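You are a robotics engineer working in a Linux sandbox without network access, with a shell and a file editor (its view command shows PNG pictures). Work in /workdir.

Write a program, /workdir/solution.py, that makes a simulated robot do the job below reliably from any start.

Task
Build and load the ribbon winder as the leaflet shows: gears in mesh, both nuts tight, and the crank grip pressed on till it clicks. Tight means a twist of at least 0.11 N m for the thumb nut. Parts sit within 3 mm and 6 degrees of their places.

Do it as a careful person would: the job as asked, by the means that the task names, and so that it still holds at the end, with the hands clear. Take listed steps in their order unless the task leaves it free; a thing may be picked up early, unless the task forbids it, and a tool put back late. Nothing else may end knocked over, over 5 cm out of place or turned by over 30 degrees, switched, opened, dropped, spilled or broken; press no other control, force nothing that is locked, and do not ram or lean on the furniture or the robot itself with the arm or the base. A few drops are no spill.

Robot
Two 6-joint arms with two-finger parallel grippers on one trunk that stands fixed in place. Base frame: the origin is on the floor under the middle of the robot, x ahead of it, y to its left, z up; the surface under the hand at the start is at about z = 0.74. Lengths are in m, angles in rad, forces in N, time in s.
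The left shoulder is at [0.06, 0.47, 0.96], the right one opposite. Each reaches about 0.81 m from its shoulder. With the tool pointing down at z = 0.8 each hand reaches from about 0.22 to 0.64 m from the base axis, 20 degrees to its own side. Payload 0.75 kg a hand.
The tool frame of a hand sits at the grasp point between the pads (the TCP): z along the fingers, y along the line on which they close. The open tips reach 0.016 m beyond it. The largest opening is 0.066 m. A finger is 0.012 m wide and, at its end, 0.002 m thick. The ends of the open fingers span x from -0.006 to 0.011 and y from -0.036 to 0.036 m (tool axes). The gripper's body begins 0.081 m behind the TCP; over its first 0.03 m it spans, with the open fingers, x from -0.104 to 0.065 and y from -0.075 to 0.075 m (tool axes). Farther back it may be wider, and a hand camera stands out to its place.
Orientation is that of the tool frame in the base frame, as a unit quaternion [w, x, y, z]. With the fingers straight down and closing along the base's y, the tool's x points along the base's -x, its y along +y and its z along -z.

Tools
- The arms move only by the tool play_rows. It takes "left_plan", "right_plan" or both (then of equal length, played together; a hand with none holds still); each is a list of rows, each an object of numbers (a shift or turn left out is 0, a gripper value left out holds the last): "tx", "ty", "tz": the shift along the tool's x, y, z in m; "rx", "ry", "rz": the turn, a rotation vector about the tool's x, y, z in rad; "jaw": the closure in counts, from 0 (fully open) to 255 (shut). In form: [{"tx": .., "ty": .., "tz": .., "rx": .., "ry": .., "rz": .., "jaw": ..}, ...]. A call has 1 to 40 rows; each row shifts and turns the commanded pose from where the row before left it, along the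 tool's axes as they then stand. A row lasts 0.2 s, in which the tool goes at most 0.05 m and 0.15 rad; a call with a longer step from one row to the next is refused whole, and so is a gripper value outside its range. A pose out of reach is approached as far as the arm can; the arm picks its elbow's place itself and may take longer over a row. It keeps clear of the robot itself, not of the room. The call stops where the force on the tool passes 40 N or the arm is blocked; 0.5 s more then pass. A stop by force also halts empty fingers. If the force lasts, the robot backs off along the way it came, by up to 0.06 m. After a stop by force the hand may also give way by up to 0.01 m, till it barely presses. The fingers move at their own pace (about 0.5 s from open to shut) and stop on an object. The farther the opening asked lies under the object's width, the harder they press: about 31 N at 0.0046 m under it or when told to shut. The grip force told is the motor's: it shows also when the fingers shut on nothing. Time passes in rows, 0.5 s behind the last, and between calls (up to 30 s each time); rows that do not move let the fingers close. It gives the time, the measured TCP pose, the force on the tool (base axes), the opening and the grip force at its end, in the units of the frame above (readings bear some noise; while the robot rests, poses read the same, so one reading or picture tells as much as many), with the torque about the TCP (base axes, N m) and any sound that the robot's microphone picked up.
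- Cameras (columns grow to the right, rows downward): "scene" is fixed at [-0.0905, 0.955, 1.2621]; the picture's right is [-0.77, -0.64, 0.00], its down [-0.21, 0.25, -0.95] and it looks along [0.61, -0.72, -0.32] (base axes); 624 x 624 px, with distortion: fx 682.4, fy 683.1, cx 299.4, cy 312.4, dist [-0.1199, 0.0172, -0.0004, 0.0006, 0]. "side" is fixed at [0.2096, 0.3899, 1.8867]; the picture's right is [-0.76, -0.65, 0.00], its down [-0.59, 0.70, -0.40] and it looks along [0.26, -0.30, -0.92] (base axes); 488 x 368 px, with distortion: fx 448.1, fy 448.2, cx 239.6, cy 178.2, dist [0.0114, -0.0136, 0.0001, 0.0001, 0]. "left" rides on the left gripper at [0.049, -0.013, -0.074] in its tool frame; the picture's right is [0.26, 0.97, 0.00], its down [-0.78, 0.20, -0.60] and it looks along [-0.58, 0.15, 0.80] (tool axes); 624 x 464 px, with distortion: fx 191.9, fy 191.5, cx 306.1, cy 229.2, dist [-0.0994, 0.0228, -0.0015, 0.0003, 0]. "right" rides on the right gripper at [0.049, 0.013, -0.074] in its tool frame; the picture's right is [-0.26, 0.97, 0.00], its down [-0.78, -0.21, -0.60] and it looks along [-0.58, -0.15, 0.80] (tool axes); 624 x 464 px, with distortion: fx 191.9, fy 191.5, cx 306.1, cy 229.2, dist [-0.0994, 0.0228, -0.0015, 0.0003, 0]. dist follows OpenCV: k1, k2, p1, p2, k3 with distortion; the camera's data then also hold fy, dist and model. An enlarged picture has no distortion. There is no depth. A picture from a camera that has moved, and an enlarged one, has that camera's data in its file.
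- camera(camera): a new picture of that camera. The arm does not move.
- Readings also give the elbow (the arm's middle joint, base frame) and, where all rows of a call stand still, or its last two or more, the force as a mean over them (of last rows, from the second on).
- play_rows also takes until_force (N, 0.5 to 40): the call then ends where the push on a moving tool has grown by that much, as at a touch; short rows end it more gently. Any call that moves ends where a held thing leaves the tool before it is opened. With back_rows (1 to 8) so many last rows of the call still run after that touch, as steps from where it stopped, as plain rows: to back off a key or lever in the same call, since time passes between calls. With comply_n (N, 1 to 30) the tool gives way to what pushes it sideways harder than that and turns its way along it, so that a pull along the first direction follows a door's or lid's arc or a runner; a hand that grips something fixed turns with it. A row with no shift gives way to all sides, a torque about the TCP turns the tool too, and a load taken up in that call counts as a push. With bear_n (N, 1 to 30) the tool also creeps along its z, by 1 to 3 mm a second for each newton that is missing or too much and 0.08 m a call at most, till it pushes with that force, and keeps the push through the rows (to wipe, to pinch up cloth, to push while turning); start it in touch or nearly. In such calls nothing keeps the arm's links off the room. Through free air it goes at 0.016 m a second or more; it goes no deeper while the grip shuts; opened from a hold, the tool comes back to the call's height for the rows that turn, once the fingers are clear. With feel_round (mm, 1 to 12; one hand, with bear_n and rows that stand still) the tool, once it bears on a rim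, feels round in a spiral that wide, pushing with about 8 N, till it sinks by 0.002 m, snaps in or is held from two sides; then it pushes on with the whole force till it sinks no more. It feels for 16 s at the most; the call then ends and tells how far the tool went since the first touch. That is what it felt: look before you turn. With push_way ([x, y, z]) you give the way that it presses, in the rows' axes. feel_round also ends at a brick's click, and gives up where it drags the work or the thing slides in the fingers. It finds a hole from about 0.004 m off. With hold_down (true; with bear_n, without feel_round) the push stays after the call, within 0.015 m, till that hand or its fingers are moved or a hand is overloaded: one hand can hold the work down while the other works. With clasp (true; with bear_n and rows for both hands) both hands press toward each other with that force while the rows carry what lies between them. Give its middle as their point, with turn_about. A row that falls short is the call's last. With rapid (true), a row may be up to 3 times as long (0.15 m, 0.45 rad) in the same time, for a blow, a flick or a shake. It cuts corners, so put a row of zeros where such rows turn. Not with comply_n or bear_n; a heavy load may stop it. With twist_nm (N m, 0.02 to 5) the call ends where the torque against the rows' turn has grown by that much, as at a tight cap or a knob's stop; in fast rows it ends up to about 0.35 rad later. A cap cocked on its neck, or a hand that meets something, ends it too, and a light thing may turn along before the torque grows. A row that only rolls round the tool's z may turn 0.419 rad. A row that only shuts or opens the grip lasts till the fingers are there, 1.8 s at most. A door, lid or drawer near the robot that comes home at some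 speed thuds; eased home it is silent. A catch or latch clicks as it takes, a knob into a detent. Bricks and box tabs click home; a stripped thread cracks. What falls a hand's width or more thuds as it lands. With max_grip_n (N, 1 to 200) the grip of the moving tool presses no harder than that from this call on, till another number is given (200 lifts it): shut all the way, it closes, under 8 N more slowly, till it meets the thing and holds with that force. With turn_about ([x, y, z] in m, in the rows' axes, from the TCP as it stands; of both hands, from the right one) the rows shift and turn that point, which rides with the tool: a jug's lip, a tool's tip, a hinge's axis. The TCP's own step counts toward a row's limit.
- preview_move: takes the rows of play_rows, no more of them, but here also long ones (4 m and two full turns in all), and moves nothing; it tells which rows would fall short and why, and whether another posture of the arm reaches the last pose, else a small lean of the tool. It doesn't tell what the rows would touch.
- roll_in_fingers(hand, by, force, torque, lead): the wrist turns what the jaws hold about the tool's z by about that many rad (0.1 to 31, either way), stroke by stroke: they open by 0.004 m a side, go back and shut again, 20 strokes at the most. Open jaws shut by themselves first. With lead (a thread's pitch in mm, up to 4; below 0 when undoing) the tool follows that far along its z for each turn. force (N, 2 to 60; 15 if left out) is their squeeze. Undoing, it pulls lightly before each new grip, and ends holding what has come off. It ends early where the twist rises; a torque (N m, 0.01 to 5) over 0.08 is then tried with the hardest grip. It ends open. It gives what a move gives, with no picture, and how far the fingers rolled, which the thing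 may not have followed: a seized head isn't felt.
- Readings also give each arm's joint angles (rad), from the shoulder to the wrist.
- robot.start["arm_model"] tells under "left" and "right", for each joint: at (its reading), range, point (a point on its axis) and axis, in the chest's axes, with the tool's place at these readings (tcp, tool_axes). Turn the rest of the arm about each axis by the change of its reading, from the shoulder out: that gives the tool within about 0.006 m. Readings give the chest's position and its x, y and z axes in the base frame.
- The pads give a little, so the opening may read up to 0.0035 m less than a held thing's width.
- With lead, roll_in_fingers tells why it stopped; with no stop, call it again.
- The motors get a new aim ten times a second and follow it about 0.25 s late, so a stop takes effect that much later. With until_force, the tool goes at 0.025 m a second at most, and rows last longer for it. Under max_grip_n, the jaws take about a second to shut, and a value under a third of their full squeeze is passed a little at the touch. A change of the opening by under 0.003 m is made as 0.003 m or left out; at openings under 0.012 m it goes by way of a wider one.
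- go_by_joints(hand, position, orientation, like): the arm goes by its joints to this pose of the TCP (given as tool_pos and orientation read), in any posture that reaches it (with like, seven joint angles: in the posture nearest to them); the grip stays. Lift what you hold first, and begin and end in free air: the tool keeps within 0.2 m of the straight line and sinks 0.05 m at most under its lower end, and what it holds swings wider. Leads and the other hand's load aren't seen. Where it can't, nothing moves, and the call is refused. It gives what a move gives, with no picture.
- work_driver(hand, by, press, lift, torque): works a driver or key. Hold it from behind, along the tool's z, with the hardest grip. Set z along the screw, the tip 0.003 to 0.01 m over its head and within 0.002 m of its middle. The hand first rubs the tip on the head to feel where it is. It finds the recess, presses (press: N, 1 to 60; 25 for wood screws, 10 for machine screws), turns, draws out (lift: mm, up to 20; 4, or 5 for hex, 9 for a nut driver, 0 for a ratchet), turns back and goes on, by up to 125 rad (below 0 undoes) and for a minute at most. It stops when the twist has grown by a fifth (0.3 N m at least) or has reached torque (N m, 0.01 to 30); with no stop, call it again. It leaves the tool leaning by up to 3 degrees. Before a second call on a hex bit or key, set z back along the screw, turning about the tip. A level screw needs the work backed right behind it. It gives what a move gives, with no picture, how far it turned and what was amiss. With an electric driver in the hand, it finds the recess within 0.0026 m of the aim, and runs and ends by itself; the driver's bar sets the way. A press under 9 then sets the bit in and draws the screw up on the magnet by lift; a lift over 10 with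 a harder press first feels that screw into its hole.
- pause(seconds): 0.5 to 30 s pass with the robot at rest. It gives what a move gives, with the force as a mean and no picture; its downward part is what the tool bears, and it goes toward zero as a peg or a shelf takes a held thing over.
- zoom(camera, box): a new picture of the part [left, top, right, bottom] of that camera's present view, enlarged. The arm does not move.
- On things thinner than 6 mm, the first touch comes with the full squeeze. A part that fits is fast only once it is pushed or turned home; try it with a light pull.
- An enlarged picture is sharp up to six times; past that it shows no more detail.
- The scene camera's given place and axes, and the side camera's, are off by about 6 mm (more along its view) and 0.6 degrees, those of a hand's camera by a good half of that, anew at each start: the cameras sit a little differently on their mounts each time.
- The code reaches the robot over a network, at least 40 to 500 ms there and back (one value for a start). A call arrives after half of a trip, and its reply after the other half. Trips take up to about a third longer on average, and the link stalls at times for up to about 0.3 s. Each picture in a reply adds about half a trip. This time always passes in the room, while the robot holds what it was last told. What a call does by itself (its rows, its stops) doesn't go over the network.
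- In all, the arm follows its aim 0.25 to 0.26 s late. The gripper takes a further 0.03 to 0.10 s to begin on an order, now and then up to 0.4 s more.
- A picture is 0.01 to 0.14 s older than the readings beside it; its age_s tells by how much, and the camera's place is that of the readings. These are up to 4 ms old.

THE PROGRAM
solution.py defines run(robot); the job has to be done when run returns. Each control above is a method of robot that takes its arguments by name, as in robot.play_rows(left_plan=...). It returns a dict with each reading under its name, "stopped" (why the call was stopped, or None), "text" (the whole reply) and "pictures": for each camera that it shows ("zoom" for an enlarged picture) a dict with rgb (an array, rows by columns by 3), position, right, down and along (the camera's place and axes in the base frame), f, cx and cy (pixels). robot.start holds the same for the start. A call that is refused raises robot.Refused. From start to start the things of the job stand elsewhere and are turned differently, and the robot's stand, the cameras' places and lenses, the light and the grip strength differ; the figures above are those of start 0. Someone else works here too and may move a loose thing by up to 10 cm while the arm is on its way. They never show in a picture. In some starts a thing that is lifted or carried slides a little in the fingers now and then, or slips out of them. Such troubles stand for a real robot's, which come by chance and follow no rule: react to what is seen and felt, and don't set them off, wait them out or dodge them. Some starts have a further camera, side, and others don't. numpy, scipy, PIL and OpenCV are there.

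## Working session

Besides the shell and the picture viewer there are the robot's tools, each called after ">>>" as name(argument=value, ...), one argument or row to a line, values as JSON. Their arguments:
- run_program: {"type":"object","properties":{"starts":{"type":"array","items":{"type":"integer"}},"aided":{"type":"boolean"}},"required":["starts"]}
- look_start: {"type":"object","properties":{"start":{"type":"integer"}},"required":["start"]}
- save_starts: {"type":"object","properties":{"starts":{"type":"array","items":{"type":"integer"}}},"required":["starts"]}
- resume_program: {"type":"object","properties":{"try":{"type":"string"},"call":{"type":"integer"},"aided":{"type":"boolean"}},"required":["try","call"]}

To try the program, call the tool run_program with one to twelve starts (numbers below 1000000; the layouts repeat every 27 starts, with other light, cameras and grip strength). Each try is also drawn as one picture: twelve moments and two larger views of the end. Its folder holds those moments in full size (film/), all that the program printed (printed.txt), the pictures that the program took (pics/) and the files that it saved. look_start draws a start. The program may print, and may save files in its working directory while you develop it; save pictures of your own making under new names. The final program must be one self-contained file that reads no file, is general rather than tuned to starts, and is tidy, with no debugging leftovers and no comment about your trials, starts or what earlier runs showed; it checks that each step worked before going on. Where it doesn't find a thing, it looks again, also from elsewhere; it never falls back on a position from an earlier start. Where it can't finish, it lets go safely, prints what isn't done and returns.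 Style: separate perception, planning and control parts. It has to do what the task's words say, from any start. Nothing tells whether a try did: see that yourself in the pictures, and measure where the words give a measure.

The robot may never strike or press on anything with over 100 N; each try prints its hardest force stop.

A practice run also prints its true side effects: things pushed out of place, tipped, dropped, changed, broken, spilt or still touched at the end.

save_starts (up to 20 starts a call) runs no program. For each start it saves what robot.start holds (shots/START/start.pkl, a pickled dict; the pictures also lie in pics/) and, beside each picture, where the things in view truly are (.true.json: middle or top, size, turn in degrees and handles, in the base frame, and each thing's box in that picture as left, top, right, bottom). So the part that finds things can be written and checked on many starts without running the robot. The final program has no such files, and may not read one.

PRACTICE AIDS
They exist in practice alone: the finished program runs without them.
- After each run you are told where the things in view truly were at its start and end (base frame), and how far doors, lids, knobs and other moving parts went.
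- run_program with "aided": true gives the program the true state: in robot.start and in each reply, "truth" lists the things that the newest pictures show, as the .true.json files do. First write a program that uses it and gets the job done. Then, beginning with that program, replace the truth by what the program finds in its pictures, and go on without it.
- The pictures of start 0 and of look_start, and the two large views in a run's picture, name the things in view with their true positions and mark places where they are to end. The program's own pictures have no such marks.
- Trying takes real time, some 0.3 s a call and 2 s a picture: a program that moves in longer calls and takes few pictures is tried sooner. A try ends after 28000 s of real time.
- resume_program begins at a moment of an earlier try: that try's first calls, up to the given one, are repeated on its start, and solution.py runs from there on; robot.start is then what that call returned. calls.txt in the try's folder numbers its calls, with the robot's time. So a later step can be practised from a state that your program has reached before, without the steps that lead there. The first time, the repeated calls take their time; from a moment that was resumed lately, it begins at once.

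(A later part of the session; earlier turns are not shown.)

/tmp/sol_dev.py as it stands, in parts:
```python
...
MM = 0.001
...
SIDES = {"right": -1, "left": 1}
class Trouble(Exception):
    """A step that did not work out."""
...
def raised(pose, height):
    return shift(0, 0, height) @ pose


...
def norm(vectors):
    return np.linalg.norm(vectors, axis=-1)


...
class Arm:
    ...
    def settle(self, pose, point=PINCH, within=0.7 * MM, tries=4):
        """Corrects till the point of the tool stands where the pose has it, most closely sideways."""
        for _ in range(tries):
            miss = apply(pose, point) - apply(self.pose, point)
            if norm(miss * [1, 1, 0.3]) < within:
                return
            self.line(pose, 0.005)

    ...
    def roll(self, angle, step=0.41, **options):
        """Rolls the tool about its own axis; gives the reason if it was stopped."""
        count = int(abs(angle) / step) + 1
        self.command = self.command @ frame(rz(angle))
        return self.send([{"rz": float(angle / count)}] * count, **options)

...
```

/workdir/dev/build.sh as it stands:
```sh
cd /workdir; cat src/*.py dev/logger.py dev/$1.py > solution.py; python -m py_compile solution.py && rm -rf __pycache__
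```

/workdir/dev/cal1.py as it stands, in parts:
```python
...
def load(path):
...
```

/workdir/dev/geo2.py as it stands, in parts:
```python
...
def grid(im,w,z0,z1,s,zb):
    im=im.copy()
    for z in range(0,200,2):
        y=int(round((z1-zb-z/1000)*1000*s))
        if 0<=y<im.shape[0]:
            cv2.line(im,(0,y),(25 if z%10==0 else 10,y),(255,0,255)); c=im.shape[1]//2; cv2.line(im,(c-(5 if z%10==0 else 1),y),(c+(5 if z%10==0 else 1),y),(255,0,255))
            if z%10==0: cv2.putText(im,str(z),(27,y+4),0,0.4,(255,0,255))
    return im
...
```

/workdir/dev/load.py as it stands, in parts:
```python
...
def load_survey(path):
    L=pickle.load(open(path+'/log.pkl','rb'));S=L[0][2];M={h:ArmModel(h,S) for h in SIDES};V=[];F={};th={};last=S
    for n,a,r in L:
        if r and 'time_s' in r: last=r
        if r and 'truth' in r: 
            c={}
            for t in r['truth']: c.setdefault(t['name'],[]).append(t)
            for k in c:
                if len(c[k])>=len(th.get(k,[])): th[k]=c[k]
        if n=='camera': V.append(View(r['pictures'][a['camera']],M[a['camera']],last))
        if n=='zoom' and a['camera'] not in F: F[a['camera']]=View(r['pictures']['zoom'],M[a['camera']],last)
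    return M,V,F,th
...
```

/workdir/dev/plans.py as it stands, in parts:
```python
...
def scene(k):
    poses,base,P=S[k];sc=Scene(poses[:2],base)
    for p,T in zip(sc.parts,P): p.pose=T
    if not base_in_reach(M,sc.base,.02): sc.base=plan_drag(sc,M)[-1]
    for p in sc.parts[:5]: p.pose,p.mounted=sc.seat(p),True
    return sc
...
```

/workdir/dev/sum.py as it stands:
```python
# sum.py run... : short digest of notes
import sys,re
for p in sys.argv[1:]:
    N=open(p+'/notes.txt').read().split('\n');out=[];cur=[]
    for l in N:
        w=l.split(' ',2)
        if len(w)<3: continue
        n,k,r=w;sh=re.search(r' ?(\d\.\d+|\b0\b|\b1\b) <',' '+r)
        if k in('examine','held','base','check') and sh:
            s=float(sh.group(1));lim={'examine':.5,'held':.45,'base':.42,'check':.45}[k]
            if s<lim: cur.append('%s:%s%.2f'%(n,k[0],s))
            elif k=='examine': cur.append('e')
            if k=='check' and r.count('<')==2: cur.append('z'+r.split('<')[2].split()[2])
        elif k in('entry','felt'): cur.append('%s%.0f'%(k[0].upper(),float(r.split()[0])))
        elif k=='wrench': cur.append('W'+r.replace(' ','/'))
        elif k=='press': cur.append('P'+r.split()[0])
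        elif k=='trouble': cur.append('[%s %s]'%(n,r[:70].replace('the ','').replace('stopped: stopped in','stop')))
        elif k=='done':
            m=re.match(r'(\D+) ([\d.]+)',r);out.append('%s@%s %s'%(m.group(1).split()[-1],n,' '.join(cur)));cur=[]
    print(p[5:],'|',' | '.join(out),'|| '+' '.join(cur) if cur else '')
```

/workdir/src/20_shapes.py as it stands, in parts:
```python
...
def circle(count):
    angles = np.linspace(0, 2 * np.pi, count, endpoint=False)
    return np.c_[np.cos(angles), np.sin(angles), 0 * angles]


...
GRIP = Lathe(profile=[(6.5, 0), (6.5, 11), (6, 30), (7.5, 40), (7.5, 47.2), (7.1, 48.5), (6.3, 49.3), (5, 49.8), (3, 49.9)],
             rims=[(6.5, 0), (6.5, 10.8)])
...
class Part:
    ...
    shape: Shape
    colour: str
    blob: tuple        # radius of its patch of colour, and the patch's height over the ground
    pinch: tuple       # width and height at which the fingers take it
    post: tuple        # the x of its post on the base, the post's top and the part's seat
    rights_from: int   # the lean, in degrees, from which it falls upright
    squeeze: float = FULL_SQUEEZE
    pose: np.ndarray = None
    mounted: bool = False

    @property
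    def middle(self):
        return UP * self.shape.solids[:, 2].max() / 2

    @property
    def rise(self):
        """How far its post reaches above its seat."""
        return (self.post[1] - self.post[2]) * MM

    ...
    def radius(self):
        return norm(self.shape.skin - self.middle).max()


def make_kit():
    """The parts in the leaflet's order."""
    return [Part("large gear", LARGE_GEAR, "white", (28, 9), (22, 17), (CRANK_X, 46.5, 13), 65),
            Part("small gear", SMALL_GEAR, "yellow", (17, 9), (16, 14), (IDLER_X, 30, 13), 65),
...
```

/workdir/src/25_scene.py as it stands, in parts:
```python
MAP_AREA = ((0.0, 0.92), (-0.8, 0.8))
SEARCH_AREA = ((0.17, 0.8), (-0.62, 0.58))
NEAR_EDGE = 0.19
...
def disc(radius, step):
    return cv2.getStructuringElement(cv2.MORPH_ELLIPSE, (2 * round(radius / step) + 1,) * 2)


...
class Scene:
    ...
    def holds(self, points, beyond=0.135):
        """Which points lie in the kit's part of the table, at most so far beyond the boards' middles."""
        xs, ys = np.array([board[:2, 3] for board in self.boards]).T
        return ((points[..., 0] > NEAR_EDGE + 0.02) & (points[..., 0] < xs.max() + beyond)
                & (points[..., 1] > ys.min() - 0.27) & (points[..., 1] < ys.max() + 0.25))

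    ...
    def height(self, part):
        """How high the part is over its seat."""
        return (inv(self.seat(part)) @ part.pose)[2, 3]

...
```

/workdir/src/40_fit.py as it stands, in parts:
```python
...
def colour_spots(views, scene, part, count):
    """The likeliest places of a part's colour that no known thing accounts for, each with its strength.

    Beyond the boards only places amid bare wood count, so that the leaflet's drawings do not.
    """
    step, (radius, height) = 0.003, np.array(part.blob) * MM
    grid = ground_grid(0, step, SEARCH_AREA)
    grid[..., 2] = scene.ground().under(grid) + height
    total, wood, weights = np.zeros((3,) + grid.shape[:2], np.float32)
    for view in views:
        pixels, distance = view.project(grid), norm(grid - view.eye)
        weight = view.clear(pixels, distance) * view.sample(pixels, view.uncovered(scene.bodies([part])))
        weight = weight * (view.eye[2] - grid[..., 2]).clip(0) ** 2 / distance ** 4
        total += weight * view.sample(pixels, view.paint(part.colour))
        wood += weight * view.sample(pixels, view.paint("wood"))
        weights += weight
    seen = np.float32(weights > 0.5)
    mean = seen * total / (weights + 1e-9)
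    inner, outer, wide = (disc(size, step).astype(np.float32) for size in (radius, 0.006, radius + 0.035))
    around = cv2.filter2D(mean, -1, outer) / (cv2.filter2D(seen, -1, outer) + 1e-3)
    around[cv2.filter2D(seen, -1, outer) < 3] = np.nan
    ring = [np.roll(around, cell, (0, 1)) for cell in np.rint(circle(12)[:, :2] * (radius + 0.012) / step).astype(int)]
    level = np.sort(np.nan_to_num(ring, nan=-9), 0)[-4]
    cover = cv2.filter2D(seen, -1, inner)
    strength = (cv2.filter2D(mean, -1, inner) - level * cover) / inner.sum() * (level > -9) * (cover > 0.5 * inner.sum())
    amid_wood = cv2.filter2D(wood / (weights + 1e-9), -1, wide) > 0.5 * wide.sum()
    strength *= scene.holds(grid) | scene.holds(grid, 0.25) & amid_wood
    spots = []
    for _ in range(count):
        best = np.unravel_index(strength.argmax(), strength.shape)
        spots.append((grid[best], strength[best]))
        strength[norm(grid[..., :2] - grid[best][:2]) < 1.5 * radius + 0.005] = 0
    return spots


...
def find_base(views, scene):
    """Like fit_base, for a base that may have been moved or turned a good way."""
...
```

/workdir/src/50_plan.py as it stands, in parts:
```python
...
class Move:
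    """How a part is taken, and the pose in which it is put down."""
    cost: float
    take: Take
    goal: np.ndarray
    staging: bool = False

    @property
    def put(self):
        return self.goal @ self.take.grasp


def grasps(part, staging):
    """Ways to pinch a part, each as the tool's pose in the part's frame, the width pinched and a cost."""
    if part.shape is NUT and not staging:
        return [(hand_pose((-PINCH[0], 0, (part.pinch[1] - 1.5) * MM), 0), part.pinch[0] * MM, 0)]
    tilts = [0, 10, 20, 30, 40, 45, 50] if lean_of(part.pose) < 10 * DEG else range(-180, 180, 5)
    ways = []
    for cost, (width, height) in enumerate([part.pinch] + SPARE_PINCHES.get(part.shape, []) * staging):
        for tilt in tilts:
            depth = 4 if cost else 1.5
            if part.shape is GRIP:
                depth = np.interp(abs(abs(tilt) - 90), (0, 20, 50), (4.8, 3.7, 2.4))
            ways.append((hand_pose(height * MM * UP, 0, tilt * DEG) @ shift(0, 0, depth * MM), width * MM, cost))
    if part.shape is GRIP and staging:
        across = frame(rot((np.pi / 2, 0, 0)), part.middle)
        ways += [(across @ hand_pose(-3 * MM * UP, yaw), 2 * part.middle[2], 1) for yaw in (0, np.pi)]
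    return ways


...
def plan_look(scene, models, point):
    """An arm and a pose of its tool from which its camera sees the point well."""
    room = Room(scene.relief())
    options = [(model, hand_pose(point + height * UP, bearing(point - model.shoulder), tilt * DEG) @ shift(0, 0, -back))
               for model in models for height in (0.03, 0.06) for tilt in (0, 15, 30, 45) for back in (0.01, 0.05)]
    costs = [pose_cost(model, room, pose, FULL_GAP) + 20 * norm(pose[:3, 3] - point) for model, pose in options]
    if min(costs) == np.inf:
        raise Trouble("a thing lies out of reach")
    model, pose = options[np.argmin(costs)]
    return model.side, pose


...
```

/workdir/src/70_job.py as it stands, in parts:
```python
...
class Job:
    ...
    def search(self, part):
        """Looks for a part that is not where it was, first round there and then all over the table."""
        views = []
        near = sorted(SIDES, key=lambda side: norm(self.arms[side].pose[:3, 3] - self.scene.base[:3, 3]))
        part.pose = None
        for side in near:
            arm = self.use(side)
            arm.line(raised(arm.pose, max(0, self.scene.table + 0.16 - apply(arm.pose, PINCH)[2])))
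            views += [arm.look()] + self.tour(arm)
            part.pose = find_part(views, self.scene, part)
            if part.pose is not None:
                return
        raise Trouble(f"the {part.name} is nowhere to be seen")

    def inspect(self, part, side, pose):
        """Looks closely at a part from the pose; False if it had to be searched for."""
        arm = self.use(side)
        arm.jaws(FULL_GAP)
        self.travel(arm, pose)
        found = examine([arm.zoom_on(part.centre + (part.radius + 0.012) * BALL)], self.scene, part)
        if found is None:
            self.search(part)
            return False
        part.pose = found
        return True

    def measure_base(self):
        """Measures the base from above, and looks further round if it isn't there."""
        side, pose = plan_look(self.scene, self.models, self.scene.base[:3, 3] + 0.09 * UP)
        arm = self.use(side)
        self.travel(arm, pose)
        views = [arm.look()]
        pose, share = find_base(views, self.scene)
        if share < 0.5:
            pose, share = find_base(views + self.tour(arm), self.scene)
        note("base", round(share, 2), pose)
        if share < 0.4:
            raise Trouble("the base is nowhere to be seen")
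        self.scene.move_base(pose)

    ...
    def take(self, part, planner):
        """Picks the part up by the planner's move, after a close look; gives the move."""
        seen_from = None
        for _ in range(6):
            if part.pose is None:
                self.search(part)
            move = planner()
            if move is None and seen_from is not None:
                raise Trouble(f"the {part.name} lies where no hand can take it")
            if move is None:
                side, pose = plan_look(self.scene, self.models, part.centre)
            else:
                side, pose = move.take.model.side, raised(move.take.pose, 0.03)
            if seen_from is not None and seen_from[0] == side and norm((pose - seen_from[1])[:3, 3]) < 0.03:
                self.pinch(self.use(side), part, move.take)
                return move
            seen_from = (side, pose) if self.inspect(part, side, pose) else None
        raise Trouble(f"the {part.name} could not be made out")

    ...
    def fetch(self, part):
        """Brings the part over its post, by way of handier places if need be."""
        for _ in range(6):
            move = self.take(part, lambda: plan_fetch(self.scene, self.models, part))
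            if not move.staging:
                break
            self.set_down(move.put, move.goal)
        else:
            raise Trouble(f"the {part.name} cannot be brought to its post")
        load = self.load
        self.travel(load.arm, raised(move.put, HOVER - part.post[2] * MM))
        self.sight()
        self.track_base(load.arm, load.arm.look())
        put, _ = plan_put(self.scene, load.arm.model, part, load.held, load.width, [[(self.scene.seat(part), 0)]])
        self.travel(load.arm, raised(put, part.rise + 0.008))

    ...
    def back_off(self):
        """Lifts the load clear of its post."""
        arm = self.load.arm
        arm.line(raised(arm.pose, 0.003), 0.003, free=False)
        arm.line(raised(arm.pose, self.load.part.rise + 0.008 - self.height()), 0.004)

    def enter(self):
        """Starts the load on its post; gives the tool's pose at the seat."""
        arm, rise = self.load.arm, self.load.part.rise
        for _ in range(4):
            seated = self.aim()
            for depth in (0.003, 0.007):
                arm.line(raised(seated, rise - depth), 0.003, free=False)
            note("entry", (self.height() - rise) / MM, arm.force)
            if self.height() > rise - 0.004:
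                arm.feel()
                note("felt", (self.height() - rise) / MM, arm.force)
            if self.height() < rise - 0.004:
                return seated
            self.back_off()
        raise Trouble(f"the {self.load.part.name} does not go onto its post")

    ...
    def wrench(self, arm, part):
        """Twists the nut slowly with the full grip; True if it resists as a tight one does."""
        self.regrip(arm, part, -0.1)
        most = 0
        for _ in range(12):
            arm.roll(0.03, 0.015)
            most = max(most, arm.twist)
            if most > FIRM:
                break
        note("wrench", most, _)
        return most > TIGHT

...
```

```bash
cd /workdir && df -h . | tail -1; du -sh runs; for d in runs/035_* runs/036_* runs/037_* runs/038_* runs/039_*; do [ -f $d/notes.txt ] && python dev/sum.py $d | sed 's/\( e\)\+/ e/g' | grep -o 'start[0-9]* \|grip@[^|]*' | tr '\n' ' '; echo; done; grep -l -i crack runs/*/printed.txt runs/*/calls.txt 2>/dev/null | head; python - <<'E'
import pickle,glob
for p in sorted(glob.glob('runs/03[89]_*/log.pkl')):
    try: L=pickle.load(open(p,'rb'))
    except Exception as e: continue
    print(p,{str(r.get('heard')) for n,a,r in L if r and r.get('heard')})
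E
```

```text
/dev/vda        252G  6.6G   75G   9% /
4.6G	runs
start2  
start3  grip@485 435:e0.45 e E-7 P5 P7  
start4  
start5  grip@474 e E-3 F-12 P5 P7  
start6  
start7  
start2  
start6  
start2  
start6  
start10  grip@493 e E-1 F-11 P5 P0 P7 P0 P9 P0  
start16  grip@497 e E-7 P5 P0 P7 P0 P9 P0 P11 P0 [444 crank grip does not click] 469:e0.43 E-7 P5 P0 P7 P0 P9 P0  
start2  grip@589 e E-8 P5 P0  
start4  
start6  grip@570 e E-7 P5 P0 P7 P0 P9 P0  
start7  grip@572 e E0 F-11 P5 P0 P7 P0 P9 P0 P11 P0 [528 crank grip does not click] e E-8 P5 P0  
start11  grip@530 e E-7 P4 P0 P7 P0  
start12  
start8  grip@451 e E-6 P4 P0 P7 P0  
start9  grip@601 e E-0 F-27 P4 P0 P7 P0 P9 P0 P11 P0 P13 P0 [510 crank grip does not click] 512:h0.39 514:h0.38 e 536:e0.00 e E-7 P4 P0 P7 P0  
runs/038_start10/log.pkl {'snap'}
runs/038_start16/log.pkl {'snap'}
runs/038_start2/log.pkl {'snap'}
runs/038_start4/log.pkl set()
runs/038_start6/log.pkl {'snap'}
runs/038_start7/log.pkl {'snap'}
runs/039_start11/log.pkl {'snap'}
runs/039_start12/log.pkl set()
runs/039_start8/log.pkl {'snap'}
runs/039_start9/log.pkl {'snap'}
```

```bash
cd /workdir && python - <<'E'
import re
def sub(f,a,b):
    s=open(f).read();assert s.count(a)==1,(f,a,s.count(a));open(f,'w').write(s.replace(a,b))
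sub('src/25_scene.py','SEARCH_AREA = ((0.17, 0.8), (-0.62, 0.58))','SEARCH_AREA = ((0.17, 0.86), (-0.62, 0.58))')
sub('src/20_shapes.py','''    mounted: bool = False
''','''    mounted: bool = False
    missed_at: tuple = ()
''')
sub('src/20_shapes.py','''    @property
    def centre(self):''','''    @property
    def hover(self):
        """The height over its seat at which it is clear of its post and, for the grip, of the nut beside it."""
        return self.rise + (0.02 if self.shape is GRIP else 0.008)

    @property
    def centre(self):''')
sub('src/20_shapes.py','''        return norm(self.shape.skin - self.middle).max()
''','''        return norm(self.shape.skin - self.middle).max()

    def give_up_place(self):
        """Notes that the part is not to be had where it was thought to be."""
        self.missed_at, self.pose = (*self.missed_at, self.centre), None
''')
sub('src/40_fit.py','''    amid_wood = cv2.filter2D(wood / (weights + 1e-9), -1, wide) > 0.5 * wide.sum()
    strength *= scene.holds(grid) | scene.holds(grid, 0.25) & amid_wood
''','''    bare = np.mean([np.roll(ground / (weights + 1e-9), cell, (0, 1)) for cell in ring], 0)
    strength *= scene.holds(grid) | scene.holds(grid, 0.22) & (bare > 0.8)
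    for place in part.missed_at:
        strength[norm(grid[..., :2] - place[:2]) < radius + 0.01] *= 0.6
''')
sub('src/40_fit.py','''    ring = [np.roll(around, cell, (0, 1)) for cell in np.rint(circle(12)[:, :2] * (radius + 0.012) / step).astype(int)]
    level = np.sort(np.nan_to_num(ring, nan=-9), 0)[-4]
''','''    ring = np.rint(circle(12)[:, :2] * (radius + 0.012) / step).astype(int)
    level = np.sort(np.nan_to_num([np.roll(around, cell, (0, 1)) for cell in ring], nan=-9), 0)[-4]
''')
sub('src/40_fit.py','''    inner, outer, wide = (disc(size, step).astype(np.float32) for size in (radius, 0.006, radius + 0.035))
''','''    inner, outer = (disc(size, step).astype(np.float32) for size in (radius, 0.006))
''')
sub('src/40_fit.py','''    bare = np.mean([np.roll(ground / (weights + 1e-9), cell, (0, 1)) for cell in ring], 0)
''','''    bare = np.maximum(wood / (weights + 1e-9), grid[..., 2] > scene.table + height + 0.012)
    amid_bare = np.mean([np.roll(bare, cell, (0, 1)) for cell in np.vstack([ring, ring * 3 // 2])], 0) > 0.75
''')
sub('src/40_fit.py','& (bare > 0.8)','& amid_bare')
sub('src/40_fit.py','only places amid bare wood count','only places amid bare ground count')
sub('src/70_job.py','''        if found is None:
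            self.search(part)
            return False
''','''        if found is None:
            part.give_up_place()
            self.search(part)
            return False
''')
sub('src/70_job.py','''        near = sorted(SIDES, key=lambda side: norm(self.arms[side].pose[:3, 3] - self.scene.base[:3, 3]))
        part.pose = None
''','''        near = sorted(SIDES, key=lambda side: norm(self.arms[side].pose[:3, 3] - self.scene.base[:3, 3]))
''')
sub('src/70_job.py','''            if move is None and seen_from is not None:
                raise Trouble(f"the {part.name} lies where no hand can take it")
''','''            if move is None and seen_from is not None:
                part.give_up_place()
                raise Trouble(f"the {part.name} lies where no hand can take it")
''')
sub('src/70_job.py','''        if share < 0.4:
            pose, share = max((pose, share), find_base([view''','''        if share < 0.5:
            pose, share = max((pose, share), find_base([view''')
sub('src/70_job.py','raised(put, part.rise + 0.008))','raised(put, part.hover))')
sub('src/70_job.py','''        if part.shape is GRIP:
            arm.settle(raised(seated, part.rise + 0.018), held[:3, 3], MM)
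''','''        if part.shape is GRIP:
            arm.settle(raised(seated, part.hover), held[:3, 3], MM)
''')
sub('src/70_job.py','self.load.part.rise + 0.008 - self.height()','self.load.part.hover - self.height()')
sub('src/70_job.py','''            if self.height() < rise - 0.004:
                return seated
''','''            if -0.004 < self.height() < rise - 0.004:
                return seated
''')
sub('src/70_job.py','''        for _ in range(12):
            arm.roll(0.03, 0.015)
''','''        for _ in range(18):
            arm.roll(0.02, 0.015)
''')
sub('src/50_plan.py','''    """An arm and a pose of its tool from which its camera sees the point well."""
''','''    """An arm and a pose of its tool from which its camera sees the point well, or as well as it can."""
''')
sub('src/50_plan.py','''for tilt in (0, 15, 30, 45) for back in (0.01, 0.05)]''','''for tilt in (0, 15, 30, 45) for back in (0.01, 0.05, 0.12, 0.2)]''')
E
sed -n '/^def plan_look/,/^def staging_spots/p' src/50_plan.py; sed -n '/^def colour_spots/,/^def nearest_views/p' src/40_fit.py; ls -d runs/* | grep -v start0 | head -60 | tr '\n' ' '
```

```text
def plan_look(scene, models, point):
    """An arm and a pose of its tool from which its camera sees the point well, or as well as it can."""
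    room = Room(scene.relief())
    options = [(model, hand_pose(point + height * UP, bearing(point - model.shoulder), tilt * DEG) @ shift(0, 0, -back))
               for model in models for height in (0.03, 0.06) for tilt in (0, 15, 30, 45) for back in (0.01, 0.05, 0.12, 0.2)]
    costs = [pose_cost(model, room, pose, FULL_GAP) + 20 * norm(pose[:3, 3] - point) for model, pose in options]
    if min(costs) == np.inf:
        raise Trouble("a thing lies out of reach")
    model, pose = options[np.argmin(costs)]
    return model.side, pose


def staging_spots(scene, models, part, keep_out):
def colour_spots(views, scene, part, count):
    """The likeliest places of a part's colour that no known thing accounts for, each with its strength.

    Beyond the boards only places amid bare ground count, so that the leaflet's drawings do not.
    """
    step, (radius, height) = 0.003, np.array(part.blob) * MM
    grid = ground_grid(0, step, SEARCH_AREA)
    grid[..., 2] = scene.ground().under(grid) + height
    total, wood, weights = np.zeros((3,) + grid.shape[:2], np.float32)
    for view in views:
        pixels, distance = view.project(grid), norm(grid - view.eye)
        weight = view.clear(pixels, distance) * view.sample(pixels, view.uncovered(scene.bodies([part])))
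        weight = weight * (view.eye[2] - grid[..., 2]).clip(0) ** 2 / distance ** 4
        total += weight * view.sample(pixels, view.paint(part.colour))
        wood += weight * view.sample(pixels, view.paint("wood"))
        weights += weight
    seen = np.float32(weights > 0.5)
    mean = seen * total / (weights + 1e-9)
    inner, outer = (disc(size, step).astype(np.float32) for size in (radius, 0.006))
    around = cv2.filter2D(mean, -1, outer) / (cv2.filter2D(seen, -1, outer) + 1e-3)
    around[cv2.filter2D(seen, -1, outer) < 3] = np.nan
    ring = np.rint(circle(12)[:, :2] * (radius + 0.012) / step).astype(int)
    level = np.sort(np.nan_to_num([np.roll(around, cell, (0, 1)) for cell in ring], nan=-9), 0)[-4]
    cover = cv2.filter2D(seen, -1, inner)
    strength = (cv2.filter2D(mean, -1, inner) - level * cover) / inner.sum() * (level > -9) * (cover > 0.5 * inner.sum())
    bare = np.maximum(wood / (weights + 1e-9), grid[..., 2] > scene.table + height + 0.012)
    amid_bare = np.mean([np.roll(bare, cell, (0, 1)) for cell in np.vstack([ring, ring * 3 // 2])], 0) > 0.75
    strength *= scene.holds(grid) | scene.holds(grid, 0.22) & amid_bare
    for place in part.missed_at:
        strength[norm(grid[..., :2] - place[:2]) < radius + 0.01] *= 0.6
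    spots = []
    for _ in range(count):
        best = np.unravel_index(strength.argmax(), strength.shape)
        spots.append((grid[best], strength[best]))
        strength[norm(grid[..., :2] - grid[best][:2]) < 1.5 * radius + 0.005] = 0
    return spots


def nearest_views(views, point, count):
runs/004_start1 runs/004_start6 runs/005_start13 runs/005_start3 runs/005_start6 runs/005_start7 runs/006_start13 runs/007_start1 runs/007_start10 runs/007_start2 runs/007_start3 runs/007_start4 runs/007_start5 runs/007_start7 runs/007_start8 runs/007_start9 runs/008_start1 runs/008_start4 runs/009_start1 runs/009_start4 runs/010_start1 runs/011_start1 runs/012_start1 runs/013_start1 runs/014_start1 runs/015_start1 runs/016_start1 runs/017_start1 runs/018_start1 runs/019_start1 runs/020_start1 runs/021_start1 runs/022_start1 runs/023_start1 runs/024_start1 runs/025_start1 runs/026_start1 runs/027_start1 runs/028_start1 runs/029_start1 runs/030_start1 runs/031_start1 runs/032_start1 runs/033_start1 runs/034_start1 runs/035_start2 runs/035_start3 runs/035_start4 runs/035_start5 runs/035_start6 runs/035_start7 runs/036_start2 runs/036_start6 runs/037_start2 runs/037_start6 runs/038_start10 runs/038_start16 runs/038_start2 runs/038_start4 runs/038_start6 
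```

```bash
cd /workdir && python - <<'E'
def sub(f,a,b):
    s=open(f).read();assert s.count(a)==1,(f,a,s.count(a));open(f,'w').write(s.replace(a,b))
sub('src/20_shapes.py','self.missed_at, self.pose = (*self.missed_at, self.centre), None','self.missed_at, self.pose, self.mounted = (*self.missed_at, self.centre), None, False')
sub('dev/load.py','''    for n,a,r in L:
        if r and 'time_s' in r: last=r
''','''    for n,a,r in L:
        if n=='note' and a[0] in('cal','found'): break
        if r and 'time_s' in r: last=r
''')
E
(python dev/surv.py runs/039_start12 runs/039_start11 runs/039_start9 runs/039_start8 runs/038_start16 runs/038_start10 runs/006_start13 > /tmp/s1.txt 2>&1 &) ; python dev/surv.py runs/038_start2 runs/038_start4 runs/038_start6 runs/038_start7 runs/035_start3 runs/035_start5 runs/034_start0 runs/007_start1; sleep 5; cat /tmp/s1.txt
```

```text
038_start2 8s 9 | 8 | 6 | 7 | 8 | 8 | 8 | 8 l110/110 az87 | 8
038_start4 9s 6 | 5 | 7 | 7 | 9 | 4 | 5 | 6 l88/89 az-126 | 8
038_start6 9s 4 | 3 | 4 | 4 | 4 | 3 | 3 | 3 l117/120 az-178 | 4
038_start7 9s 8 | 8 | 8 | 7 | 9 | 7 | 14 l180/56 | 7 l89/89 az87 | 8
035_start3 10s 2 | 1 | 2 | 2 | 3 | 1 | 2 | 2 l89/89 az-2 | 2
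035_start5 11s 4 | 5 | 5 | 4 | 5 | 4 | 4 | 3 l89/89 az160 | 4
034_start0 9s 1 | 2 | 1 | 2 | 2 | 2 |  nut NONE | 3 l88/89 az158 | 3
007_start1 11s 6 | 6 | 5 | 5 | 4 | 6 | 5 | 11 l88/89 az-148 | 4
039_start12 10s 5 | 5 | 3 | 2 | 2 | 4 | 5 | 4 l88/88 az-128 | 2
039_start11 9s 4 | 5 | 5 | 4 | 4 | 4 | 4 | 6 l89/89 az62 | 5
039_start9 8s 7 | 6 | 11 | 10 | 12 | 6 | 6 | 6 l88/89 az174 | 11
039_start8 9s 7 | 7 | 6 | 6 | 7 | 6 | 6 | 16 l90/88 az-121 | 6
038_start16 9s 4 | 3 | 6 | 6 | 7 | 4 | 3 | 3 l89/89 az-114 | 6
038_start10 10s 4 | 4 | 4 | 3 | 4 | 4 | 5 l0/38 | 6 l89/89 az-155 | 5
runs/006_start13 The truth value of an array with more than one element is ambiguous. Use a.any() or a.all()
```

```bash
cd /workdir && sh dev/build.sh full
```

```text
(no output)
```

>>> run_program(
  starts=[12,13,14,15],
  aided=true,
)

```text
start 12: the program ran to its end; ended at 1233 s after 583 calls; force stops 0; side effects: none; picture: runs/041_start12/film.png
truly, at the start (base frame, m): winder base middle [0.591, -0.077, 0.783], turned 41.0 degrees; large gear middle [0.662, -0.319, 0.766], turned -2.0 degrees; small gear middle [0.554, -0.39, 0.763], turned 103.0 degrees; geared spindle middle [0.633, 0.126, 0.785], turned 134.0 degrees; empty core middle [0.545, 0.14, 0.766], turned -90.0 degrees; top flange middle [0.656, 0.223, 0.76], turned 16.0 degrees; supply roll middle [0.57, 0.238, 0.766], turned 163.0 degrees; thumb nut middle [0.531, -0.246, 0.76], turned 74.0 degrees; thumb nut middle [0.623, -0.399, 0.76], turned -33.0 degrees; crank grip middle [0.501, -0.316, 0.761], turned -126.0 degrees; gear board middle [0.614, -0.346, 0.747], turned -97.0 degrees
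truly, at the end (base frame, m): winder base middle [0.376, -0.101, 0.783], turned 33.0 degrees; large gear middle [0.436, -0.063, 0.765], turned 39.0 degrees; small gear middle [0.396, -0.088, 0.762], turned 124.0 degrees; geared spindle middle [0.371, -0.105, 0.784], turned 158.0 degrees; empty core middle [0.371, -0.104, 0.79], turned -109.0 degrees; top flange middle [0.37, -0.105, 0.809], turned -24.0 degrees; supply roll middle [0.311, -0.143, 0.79], turned 112.0 degrees; thumb nut middle [0.37, -0.105, 0.823], turned -113.0 degrees; thumb nut middle [0.437, -0.062, 0.784], turned 152.0 degrees; crank grip middle [0.453, -0.049, 0.788], turned -32.0 degrees; satin petal box middle [0.26, -0.755, 0.755], turned -91.0 degrees; hair clip box middle [0.36, -0.755, 0.756], turned -90.0 degrees; gear board middle [0.616, -0.347, 0.747], turned -97.0 degrees; shipping label middle [0.465, -0.8, 0.815], turned -90.0 degrees
geared spindle, attempt 1: the geared spindle does not sit in its place
The winder is built and loaded.

start 13: the program ran to its end; ended at 970 s after 530 calls; force stops 0; side effects: none; picture: runs/041_start13/film.png
truly, at the start (base frame, m): winder base middle [0.571, -0.068, 0.783], turned -114.0 degrees; large gear middle [0.607, -0.294, 0.766], turned -132.0 degrees; small gear middle [0.602, -0.399, 0.763], turned 84.0 degrees; geared spindle middle [0.62, 0.14, 0.785], turned -90.0 degrees; empty core middle [0.495, 0.14, 0.766], turned -90.0 degrees; top flange middle [0.62, 0.245, 0.76], turned -90.0 degrees; supply roll middle [0.514, 0.226, 0.766], turned 131.0 degrees; thumb nut middle [0.674, -0.382, 0.76], turned -28.0 degrees; thumb nut middle [0.55, -0.364, 0.76], turned -86.0 degrees; crank grip middle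 [0.583, -0.501, 0.747], turned 163.0 degrees; spool board middle [0.555, 0.19, 0.747], turned -90.0 degrees; gear board middle [0.568, -0.349, 0.747], turned -93.0 degrees
truly, at the end (base frame, m): winder base middle [0.448, -0.091, 0.783], turned -121.0 degrees; large gear middle [0.411, -0.153, 0.765], turned -98.0 degrees; small gear middle [0.436, -0.112, 0.762], turned 121.0 degrees; geared spindle middle [0.452, -0.085, 0.784], turned -100.0 degrees; empty core middle [0.452, -0.085, 0.79], turned -74.0 degrees; top flange middle [0.452, -0.086, 0.809], turned -102.0 degrees; supply roll middle [0.488, -0.024, 0.79], turned 33.0 degrees; thumb nut middle [0.451, -0.085, 0.823], turned -168.0 degrees; thumb nut middle [0.411, -0.153, 0.784], turned 93.0 degrees; crank grip middle [0.408, -0.174, 0.788], turned 102.0 degrees; gear board middle [0.568, -0.349, 0.747], turned -93.0 degrees; hair clip box middle [0.31, -0.755, 0.756], turned -90.0 degrees; satin petal box middle [0.21, -0.755, 0.755], turned -91.0 degrees; shipping label middle [0.415, -0.8, 0.815], turned -90.0 degrees; label feeder middle [0.441, -0.8, 0.777], turned -90.0 degrees
The winder is built and loaded.

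start 14: the program ran to its end; ended at 998 s after 540 calls; force stops 0; side effects: none; picture: runs/041_start14/film.png
truly, at the start (base frame, m): winder base middle [0.566, 0.008, 0.783], turned 64.0 degrees; large gear middle [0.529, -0.193, 0.766], turned -61.0 degrees; small gear middle [0.58, -0.313, 0.763], turned -86.0 degrees; geared spindle middle [0.62, 0.24, 0.785], turned -90.0 degrees; empty core middle [0.495, 0.24, 0.766], turned -90.0 degrees; top flange middle [0.596, 0.339, 0.76], turned 158.0 degrees; supply roll middle [0.516, 0.306, 0.766], turned 177.0 degrees; thumb nut middle [0.427, -0.292, 0.76], turned 118.0 degrees; thumb nut middle [0.493, -0.308, 0.76], turned 44.0 degrees; crank grip middle [0.615, -0.168, 0.761], turned -53.0 degrees; spool board middle [0.555, 0.29, 0.747], turned -90.0 degrees
truly, at the end (base frame, m): winder base middle [0.322, -0.077, 0.783], turned 45.0 degrees; large gear middle [0.373, -0.026, 0.765], turned -74.0 degrees; small gear middle [0.339, -0.06, 0.762], turned -37.0 degrees; geared spindle middle [0.318, -0.082, 0.784], turned -129.0 degrees; empty core middle [0.318, -0.082, 0.79], turned -98.0 degrees; top flange middle [0.318, -0.082, 0.809], turned 117.0 degrees; supply roll middle [0.268, -0.132, 0.79], turned 138.0 degrees; thumb nut middle [0.317, -0.082, 0.823], turned -58.0 degrees; thumb nut middle [0.373, -0.026, 0.784], turned -133.0 degrees; crank grip middle [0.379, -0.046, 0.788], turned 9.0 degrees; hair clip box middle [0.31, -0.655, 0.756], turned -90.0 degrees; shipping label middle [0.415, -0.7, 0.815], turned -90.0 degrees; satin petal box middle [0.21, -0.655, 0.755], turned -91.0 degrees; label feeder middle [0.441, -0.7, 0.777], turned -90.0 degrees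; gear board middle [0.511, -0.257, 0.747], turned -86.0 degrees; spool board middle [0.555, 0.29, 0.747], turned -90.0 degrees
The winder is built and loaded.

start 15: the program ran to its end; ended at 1110 s after 546 calls; force stops 0; side effects: none; picture: runs/041_start15/film.png
truly, at the start (base frame, m): winder base middle [0.536, -0.021, 0.783], turned -10.0 degrees; large gear middle [0.583, -0.265, 0.766], turned 22.0 degrees; small gear middle [0.527, -0.354, 0.763], turned -112.0 degrees; geared spindle middle [0.611, 0.192, 0.785], turned -87.0 degrees; empty core middle [0.499, 0.199, 0.766], turned -107.0 degrees; top flange middle [0.601, 0.264, 0.76], turned 85.0 degrees; supply roll middle [0.512, 0.288, 0.766], turned -57.0 degrees; thumb nut middle [0.707, -0.28, 0.747], turned -132.0 degrees; thumb nut middle [0.503, -0.291, 0.76], turned -94.0 degrees; crank grip middle [0.483, -0.256, 0.761], turned 175.0 degrees; spool board middle [0.544, 0.238, 0.747], turned -87.0 degrees; gear board middle [0.562, -0.296, 0.747], turned -94.0 degrees
truly, at the end (base frame, m): winder base middle [0.398, -0.089, 0.783], turned -4.0 degrees; large gear middle [0.469, -0.095, 0.765], turned 43.0 degrees; small gear middle [0.422, -0.09, 0.762], turned -115.0 degrees; geared spindle middle [0.391, -0.088, 0.784], turned -133.0 degrees; empty core middle [0.391, -0.089, 0.79], turned -154.0 degrees; top flange middle [0.391, -0.088, 0.809], turned 45.0 degrees; supply roll middle [0.32, -0.082, 0.79], turned -61.0 degrees; thumb nut middle [0.391, -0.088, 0.823], turned -137.0 degrees; thumb nut middle [0.469, -0.094, 0.784], turned 38.0 degrees; crank grip middle [0.485, -0.08, 0.788], turned -39.0 degrees; hair clip box middle [0.31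, -0.705, 0.756], turned -90.0 degrees; shipping label middle [0.415, -0.75, 0.815], turned -90.0 degrees; satin petal box middle [0.21, -0.705, 0.755], turned -91.0 degrees; label feeder middle [0.441, -0.75, 0.777], turned -90.0 degrees; gear board middle [0.562, -0.296, 0.747], turned -95.0 degrees; spool board middle [0.544, 0.238, 0.747], turned -87.0 degrees
spindle nut, attempt 1: the spindle nut was missed
The winder is built and loaded.
```

```bash
cd /workdir; python dev/sum.py runs/041_* | sed 's/\( e\)\+/ e/g'
```

```text
041_start12 | gear@92 e E-1 F-8 z0.8 | gear@121 e E-2 F-10 z-0.2 | spindle@199 e E-2 F-20 z8.1 [157 geared spindle does not sit in its place] E-7 z-0.2 | core@238 e E-5 z-1.3 | flange@272 e E-5 z0.0 | nut@371 e P3 E-6 e W0.2608/15 z-1.7 | nut@464 e P3 E-6 e W0.2503/12 z-0.6 | grip@525 e E-9 P4 P0 P7 P0 | roll@580 e E-7 z-0.8 
041_start13 | gear@77 e E-6 z1.2 | gear@110 e E-1 F-8 z-1.0 | spindle@150 e E-3 F-32 z0.6 | core@184 e E-5 z0.8 | flange@215 e E-7 z-0.1 | nut@325 e P3 E-6 e W0.2308/17 z-0.8 | nut@411 e P3 E-5 e W0.3114/8 z-0.3 | grip@492 e E-7 P4 P0 P7 P0 | roll@527 e E-5 z-0.6 
041_start14 | gear@93 e E-5 z-0.1 | gear@120 e E-8 z0.3 | spindle@160 e E-5 z0.2 | core@192 e E-4 z1.2 | flange@226 e E-5 z-0.0 | nut@323 e P3 E-5 e W0.25/9 z-1.1 | nut@418 e P3 E-6 e W0.3198/14 z-1.9 | grip@501 e E-4 P4 P0 P7 P0 | roll@537 e 523:b0.41 E-6 537:b0.38 537:c0.37 z-1.0 
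041_start15 | gear@87 e E-6 z0.3 | gear@117 e E-1 F-8 z-0.8 | spindle@155 e E-6 z0.8 | core@189 e E-5 z-1.1 | flange@225 e E-5 z-0.9 | nut@346 e [238 spindle nut was missed] e P3 E-6 e W0.2509/12 z-1.3 | nut@440 e P3 E-5 e W0.2494/17 z-1.1 | grip@509 e E-9 P4 P0 P7 P0 | roll@543 e E-6 z-1.4 
```

>>> run_program(
  starts=[17,18,19,1],
  aided=true,
)

```text
start 17: the program ran to its end; ended at 983 s after 544 calls; force stops 0; side effects: none; picture: runs/042_start17/film.png
truly, at the start (base frame, m): winder base middle [0.551, -0.006, 0.783], turned 172.0 degrees; large gear middle [0.601, -0.227, 0.766], turned -98.0 degrees; small gear middle [0.545, -0.33, 0.763], turned 21.0 degrees; geared spindle middle [0.62, 0.24, 0.785], turned -90.0 degrees; empty core middle [0.52, 0.227, 0.766], turned 139.0 degrees; top flange middle [0.584, 0.352, 0.76], turned 67.0 degrees; supply roll middle [0.495, 0.345, 0.766], turned -90.0 degrees; thumb nut middle [0.607, -0.373, 0.76], turned 28.0 degrees; thumb nut middle [0.528, -0.253, 0.76], turned -167.0 degrees; crank grip middle [0.533, -0.187, 0.761], turned -93.0 degrees; spool board middle [0.555, 0.29, 0.747], turned -90.0 degrees; gear board middle [0.535, -0.263, 0.747], turned -98.0 degrees
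truly, at the end (base frame, m): winder base middle [0.405, -0.041, 0.783], turned 169.0 degrees; large gear middle [0.335, -0.028, 0.765], turned -74.0 degrees; small gear middle [0.382, -0.037, 0.762], turned 23.0 degrees; geared spindle middle [0.412, -0.042, 0.784], turned -130.0 degrees; empty core middle [0.412, -0.042, 0.79], turned 130.0 degrees; top flange middle [0.412, -0.042, 0.809], turned 30.0 degrees; supply roll middle [0.482, -0.055, 0.79], turned 176.0 degrees; thumb nut middle [0.412, -0.043, 0.823], turned -137.0 degrees; thumb nut middle [0.335, -0.028, 0.784], turned 6.0 degrees; crank grip middle [0.341, -0.049, 0.788], turned -22.0 degrees; hair clip box middle [0.31, -0.655, 0.756], turned -90.0 degrees; shipping label middle [0.415, -0.7, 0.815], turned -90.0 degrees; satin petal box middle [0.21, -0.655, 0.755], turned -91.0 degrees; label feeder middle [0.441, -0.7, 0.777], turned -90.0 degrees; gear board middle [0.535, -0.263, 0.747], turned -98.0 degrees; spool board middle [0.555, 0.29, 0.747], turned -90.0 degrees
The winder is built and loaded.

start 18: the program ran to its end; ended at 1107 s after 525 calls; force stops 0; side effects: none; picture: runs/042_start18/film.png
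truly, at the start (base frame, m): winder base middle [0.512, 0.007, 0.783], turned -83.0 degrees; large gear middle [0.615, -0.205, 0.766], turned -90.0 degrees; small gear middle [0.575, -0.288, 0.763], turned 159.0 degrees; geared spindle middle [0.608, 0.239, 0.785], turned -94.0 degrees; empty core middle [0.542, 0.273, 0.766], turned 173.0 degrees; top flange middle [0.615, 0.344, 0.76], turned -94.0 degrees; supply roll middle [0.49, 0.353, 0.766], turned -94.0 degrees; thumb nut middle [0.543, -0.179, 0.76], turned 165.0 degrees; thumb nut middle [0.498, -0.281, 0.76], turned 133.0 degrees; crank grip middle [0.71, -0.268, 0.747], turned -145.0 degrees; gear board middle [0.555, -0.25, 0.747], turned -90.0 degrees; spool board middle [0.546, 0.294, 0.747], turned -94.0 degrees
truly, at the end (base frame, m): winder base middle [0.316, -0.011, 0.783], turned -75.0 degrees; large gear middle [0.335, -0.08, 0.765], turned -79.0 degrees; small gear middle [0.323, -0.034, 0.762], turned -123.0 degrees; geared spindle middle [0.314, -0.004, 0.784], turned -144.0 degrees; empty core middle [0.314, -0.005, 0.79], turned 132.0 degrees; top flange middle [0.314, -0.004, 0.809], turned -153.0 degrees; supply roll middle [0.296, 0.064, 0.79], turned -145.0 degrees; thumb nut middle [0.315, -0.004, 0.823], turned -23.0 degrees; thumb nut middle [0.335, -0.08, 0.784], turned -50.0 degrees; crank grip middle [0.339, -0.101, 0.788], turned 117.0 degrees; hair clip box middle [0.31, -0.655, 0.756], turned -90.0 degrees; shipping label middle [0.415, -0.7, 0.815], turned -90.0 degrees; satin petal box middle [0.21, -0.655, 0.755], turned -91.0 degrees; label feeder middle [0.441, -0.7, 0.777], turned -90.0 degrees; spool board middle [0.546, 0.294, 0.747], turned -94.0 degrees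; gear board middle [0.555, -0.25, 0.747], turned -90.0 degrees
crank grip, attempt 1: the fingers did not get down to the crank grip
The winder is built and loaded.

start 19: the program ran to its end; ended at 1010 s after 522 calls; force stops 0; side effects: none; picture: runs/042_start19/film.png
truly, at the start (base frame, m): winder base middle [0.537, -0.032, 0.783], turned -67.0 degrees; large gear middle [0.493, -0.31, 0.766], turned 102.0 degrees; small gear middle [0.619, -0.326, 0.763], turned 172.0 degrees; geared spindle middle [0.588, 0.183, 0.785], turned -93.0 degrees; empty core middle [0.507, 0.203, 0.766], turned 46.0 degrees; top flange middle [0.594, 0.288, 0.76], turned -93.0 degrees; supply roll middle [0.495, 0.298, 0.766], turned -37.0 degrees; thumb nut middle [0.408, -0.341, 0.747], turned 132.0 degrees; thumb nut middle [0.566, -0.352, 0.76], turned -17.0 degrees; crank grip middle [0.719, -0.366, 0.747], turned 130.0 degrees; spool board middle [0.526, 0.237, 0.747], turned -93.0 degrees; gear board middle [0.555, -0.3, 0.747], turned -90.0 degrees
truly, at the end (base frame, m): winder base middle [0.393, -0.035, 0.783], turned -60.0 degrees; large gear middle [0.429, -0.097, 0.765], turned 106.0 degrees; small gear middle [0.405, -0.056, 0.762], turned -112.0 degrees; geared spindle middle [0.39, -0.029, 0.784], turned -132.0 degrees; empty core middle [0.39, -0.029, 0.79], turned 24.0 degrees; top flange middle [0.39, -0.029, 0.809], turned -129.0 degrees; supply roll middle [0.354, 0.032, 0.79], turned -73.0 degrees; thumb nut middle [0.429, -0.097, 0.784], turned -32.0 degrees; thumb nut middle [0.39, -0.029, 0.823], turned 178.0 degrees; crank grip middle [0.423, -0.077, 0.788], turned 50.0 degrees; hair clip box middle [0.31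, -0.705, 0.756], turned -90.0 degrees; shipping label middle [0.415, -0.75, 0.815], turned -90.0 degrees; satin petal box middle [0.21, -0.705, 0.755], turned -91.0 degrees; gear board middle [0.555, -0.3, 0.747], turned -90.0 degrees; label feeder middle [0.441, -0.75, 0.777], turned -90.0 degrees; spool board middle [0.526, 0.237, 0.747], turned -93.0 degrees
The winder is built and loaded.

start 1: the program ran to its end; ended at 1037 s after 552 calls; force stops 0; side effects: none; picture: runs/042_start1/film.png
truly, at the start (base frame, m): winder base middle [0.545, 0.011, 0.783], turned -114.0 degrees; large gear middle [0.615, -0.205, 0.766], turned -90.0 degrees; small gear middle [0.62, -0.31, 0.763], turned -90.0 degrees; geared spindle middle [0.62, 0.248, 0.785], turned -88.0 degrees; empty core middle [0.532, 0.243, 0.766], turned -96.0 degrees; top flange middle [0.616, 0.353, 0.76], turned -88.0 degrees; supply roll middle [0.537, 0.33, 0.766], turned -104.0 degrees; thumb nut middle [0.44, -0.257, 0.76], turned -3.0 degrees; thumb nut middle [0.532, -0.26, 0.76], turned -123.0 degrees; crank grip middle [0.385, -0.268, 0.747], turned -176.0 degrees; gear board middle [0.555, -0.25, 0.747], turned -90.0 degrees; spool board middle [0.553, 0.296, 0.747], turned -88.0 degrees
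truly, at the end (base frame, m): winder base middle [0.373, -0.018, 0.783], turned -119.0 degrees; large gear middle [0.339, -0.081, 0.765], turned -80.0 degrees; small gear middle [0.362, -0.039, 0.762], turned -33.0 degrees; geared spindle middle [0.377, -0.013, 0.784], turned -134.0 degrees; empty core middle [0.377, -0.012, 0.79], turned -134.0 degrees; top flange middle [0.377, -0.012, 0.809], turned -135.0 degrees; supply roll middle [0.41, 0.05, 0.79], turned 161.0 degrees; thumb nut middle [0.339, -0.082, 0.784], turned 178.0 degrees; thumb nut middle [0.377, -0.012, 0.823], turned -76.0 degrees; crank grip middle [0.343, -0.102, 0.788], turned -173.0 degrees; hair clip box middle [0.31, -0.655, 0.756], turned -90.0 degrees; shipping label middle [0.415, -0.7, 0.815], turned -90.0 degrees; satin petal box middle [0.21, -0.655, 0.755], turned -91.0 degrees; label feeder middle [0.441, -0.7, 0.777], turned -90.0 degrees; spool board middle [0.553, 0.296, 0.747], turned -88.0 degrees; gear board middle [0.555, -0.25, 0.747], turned -90.0 degrees
The winder is built and loaded.
```

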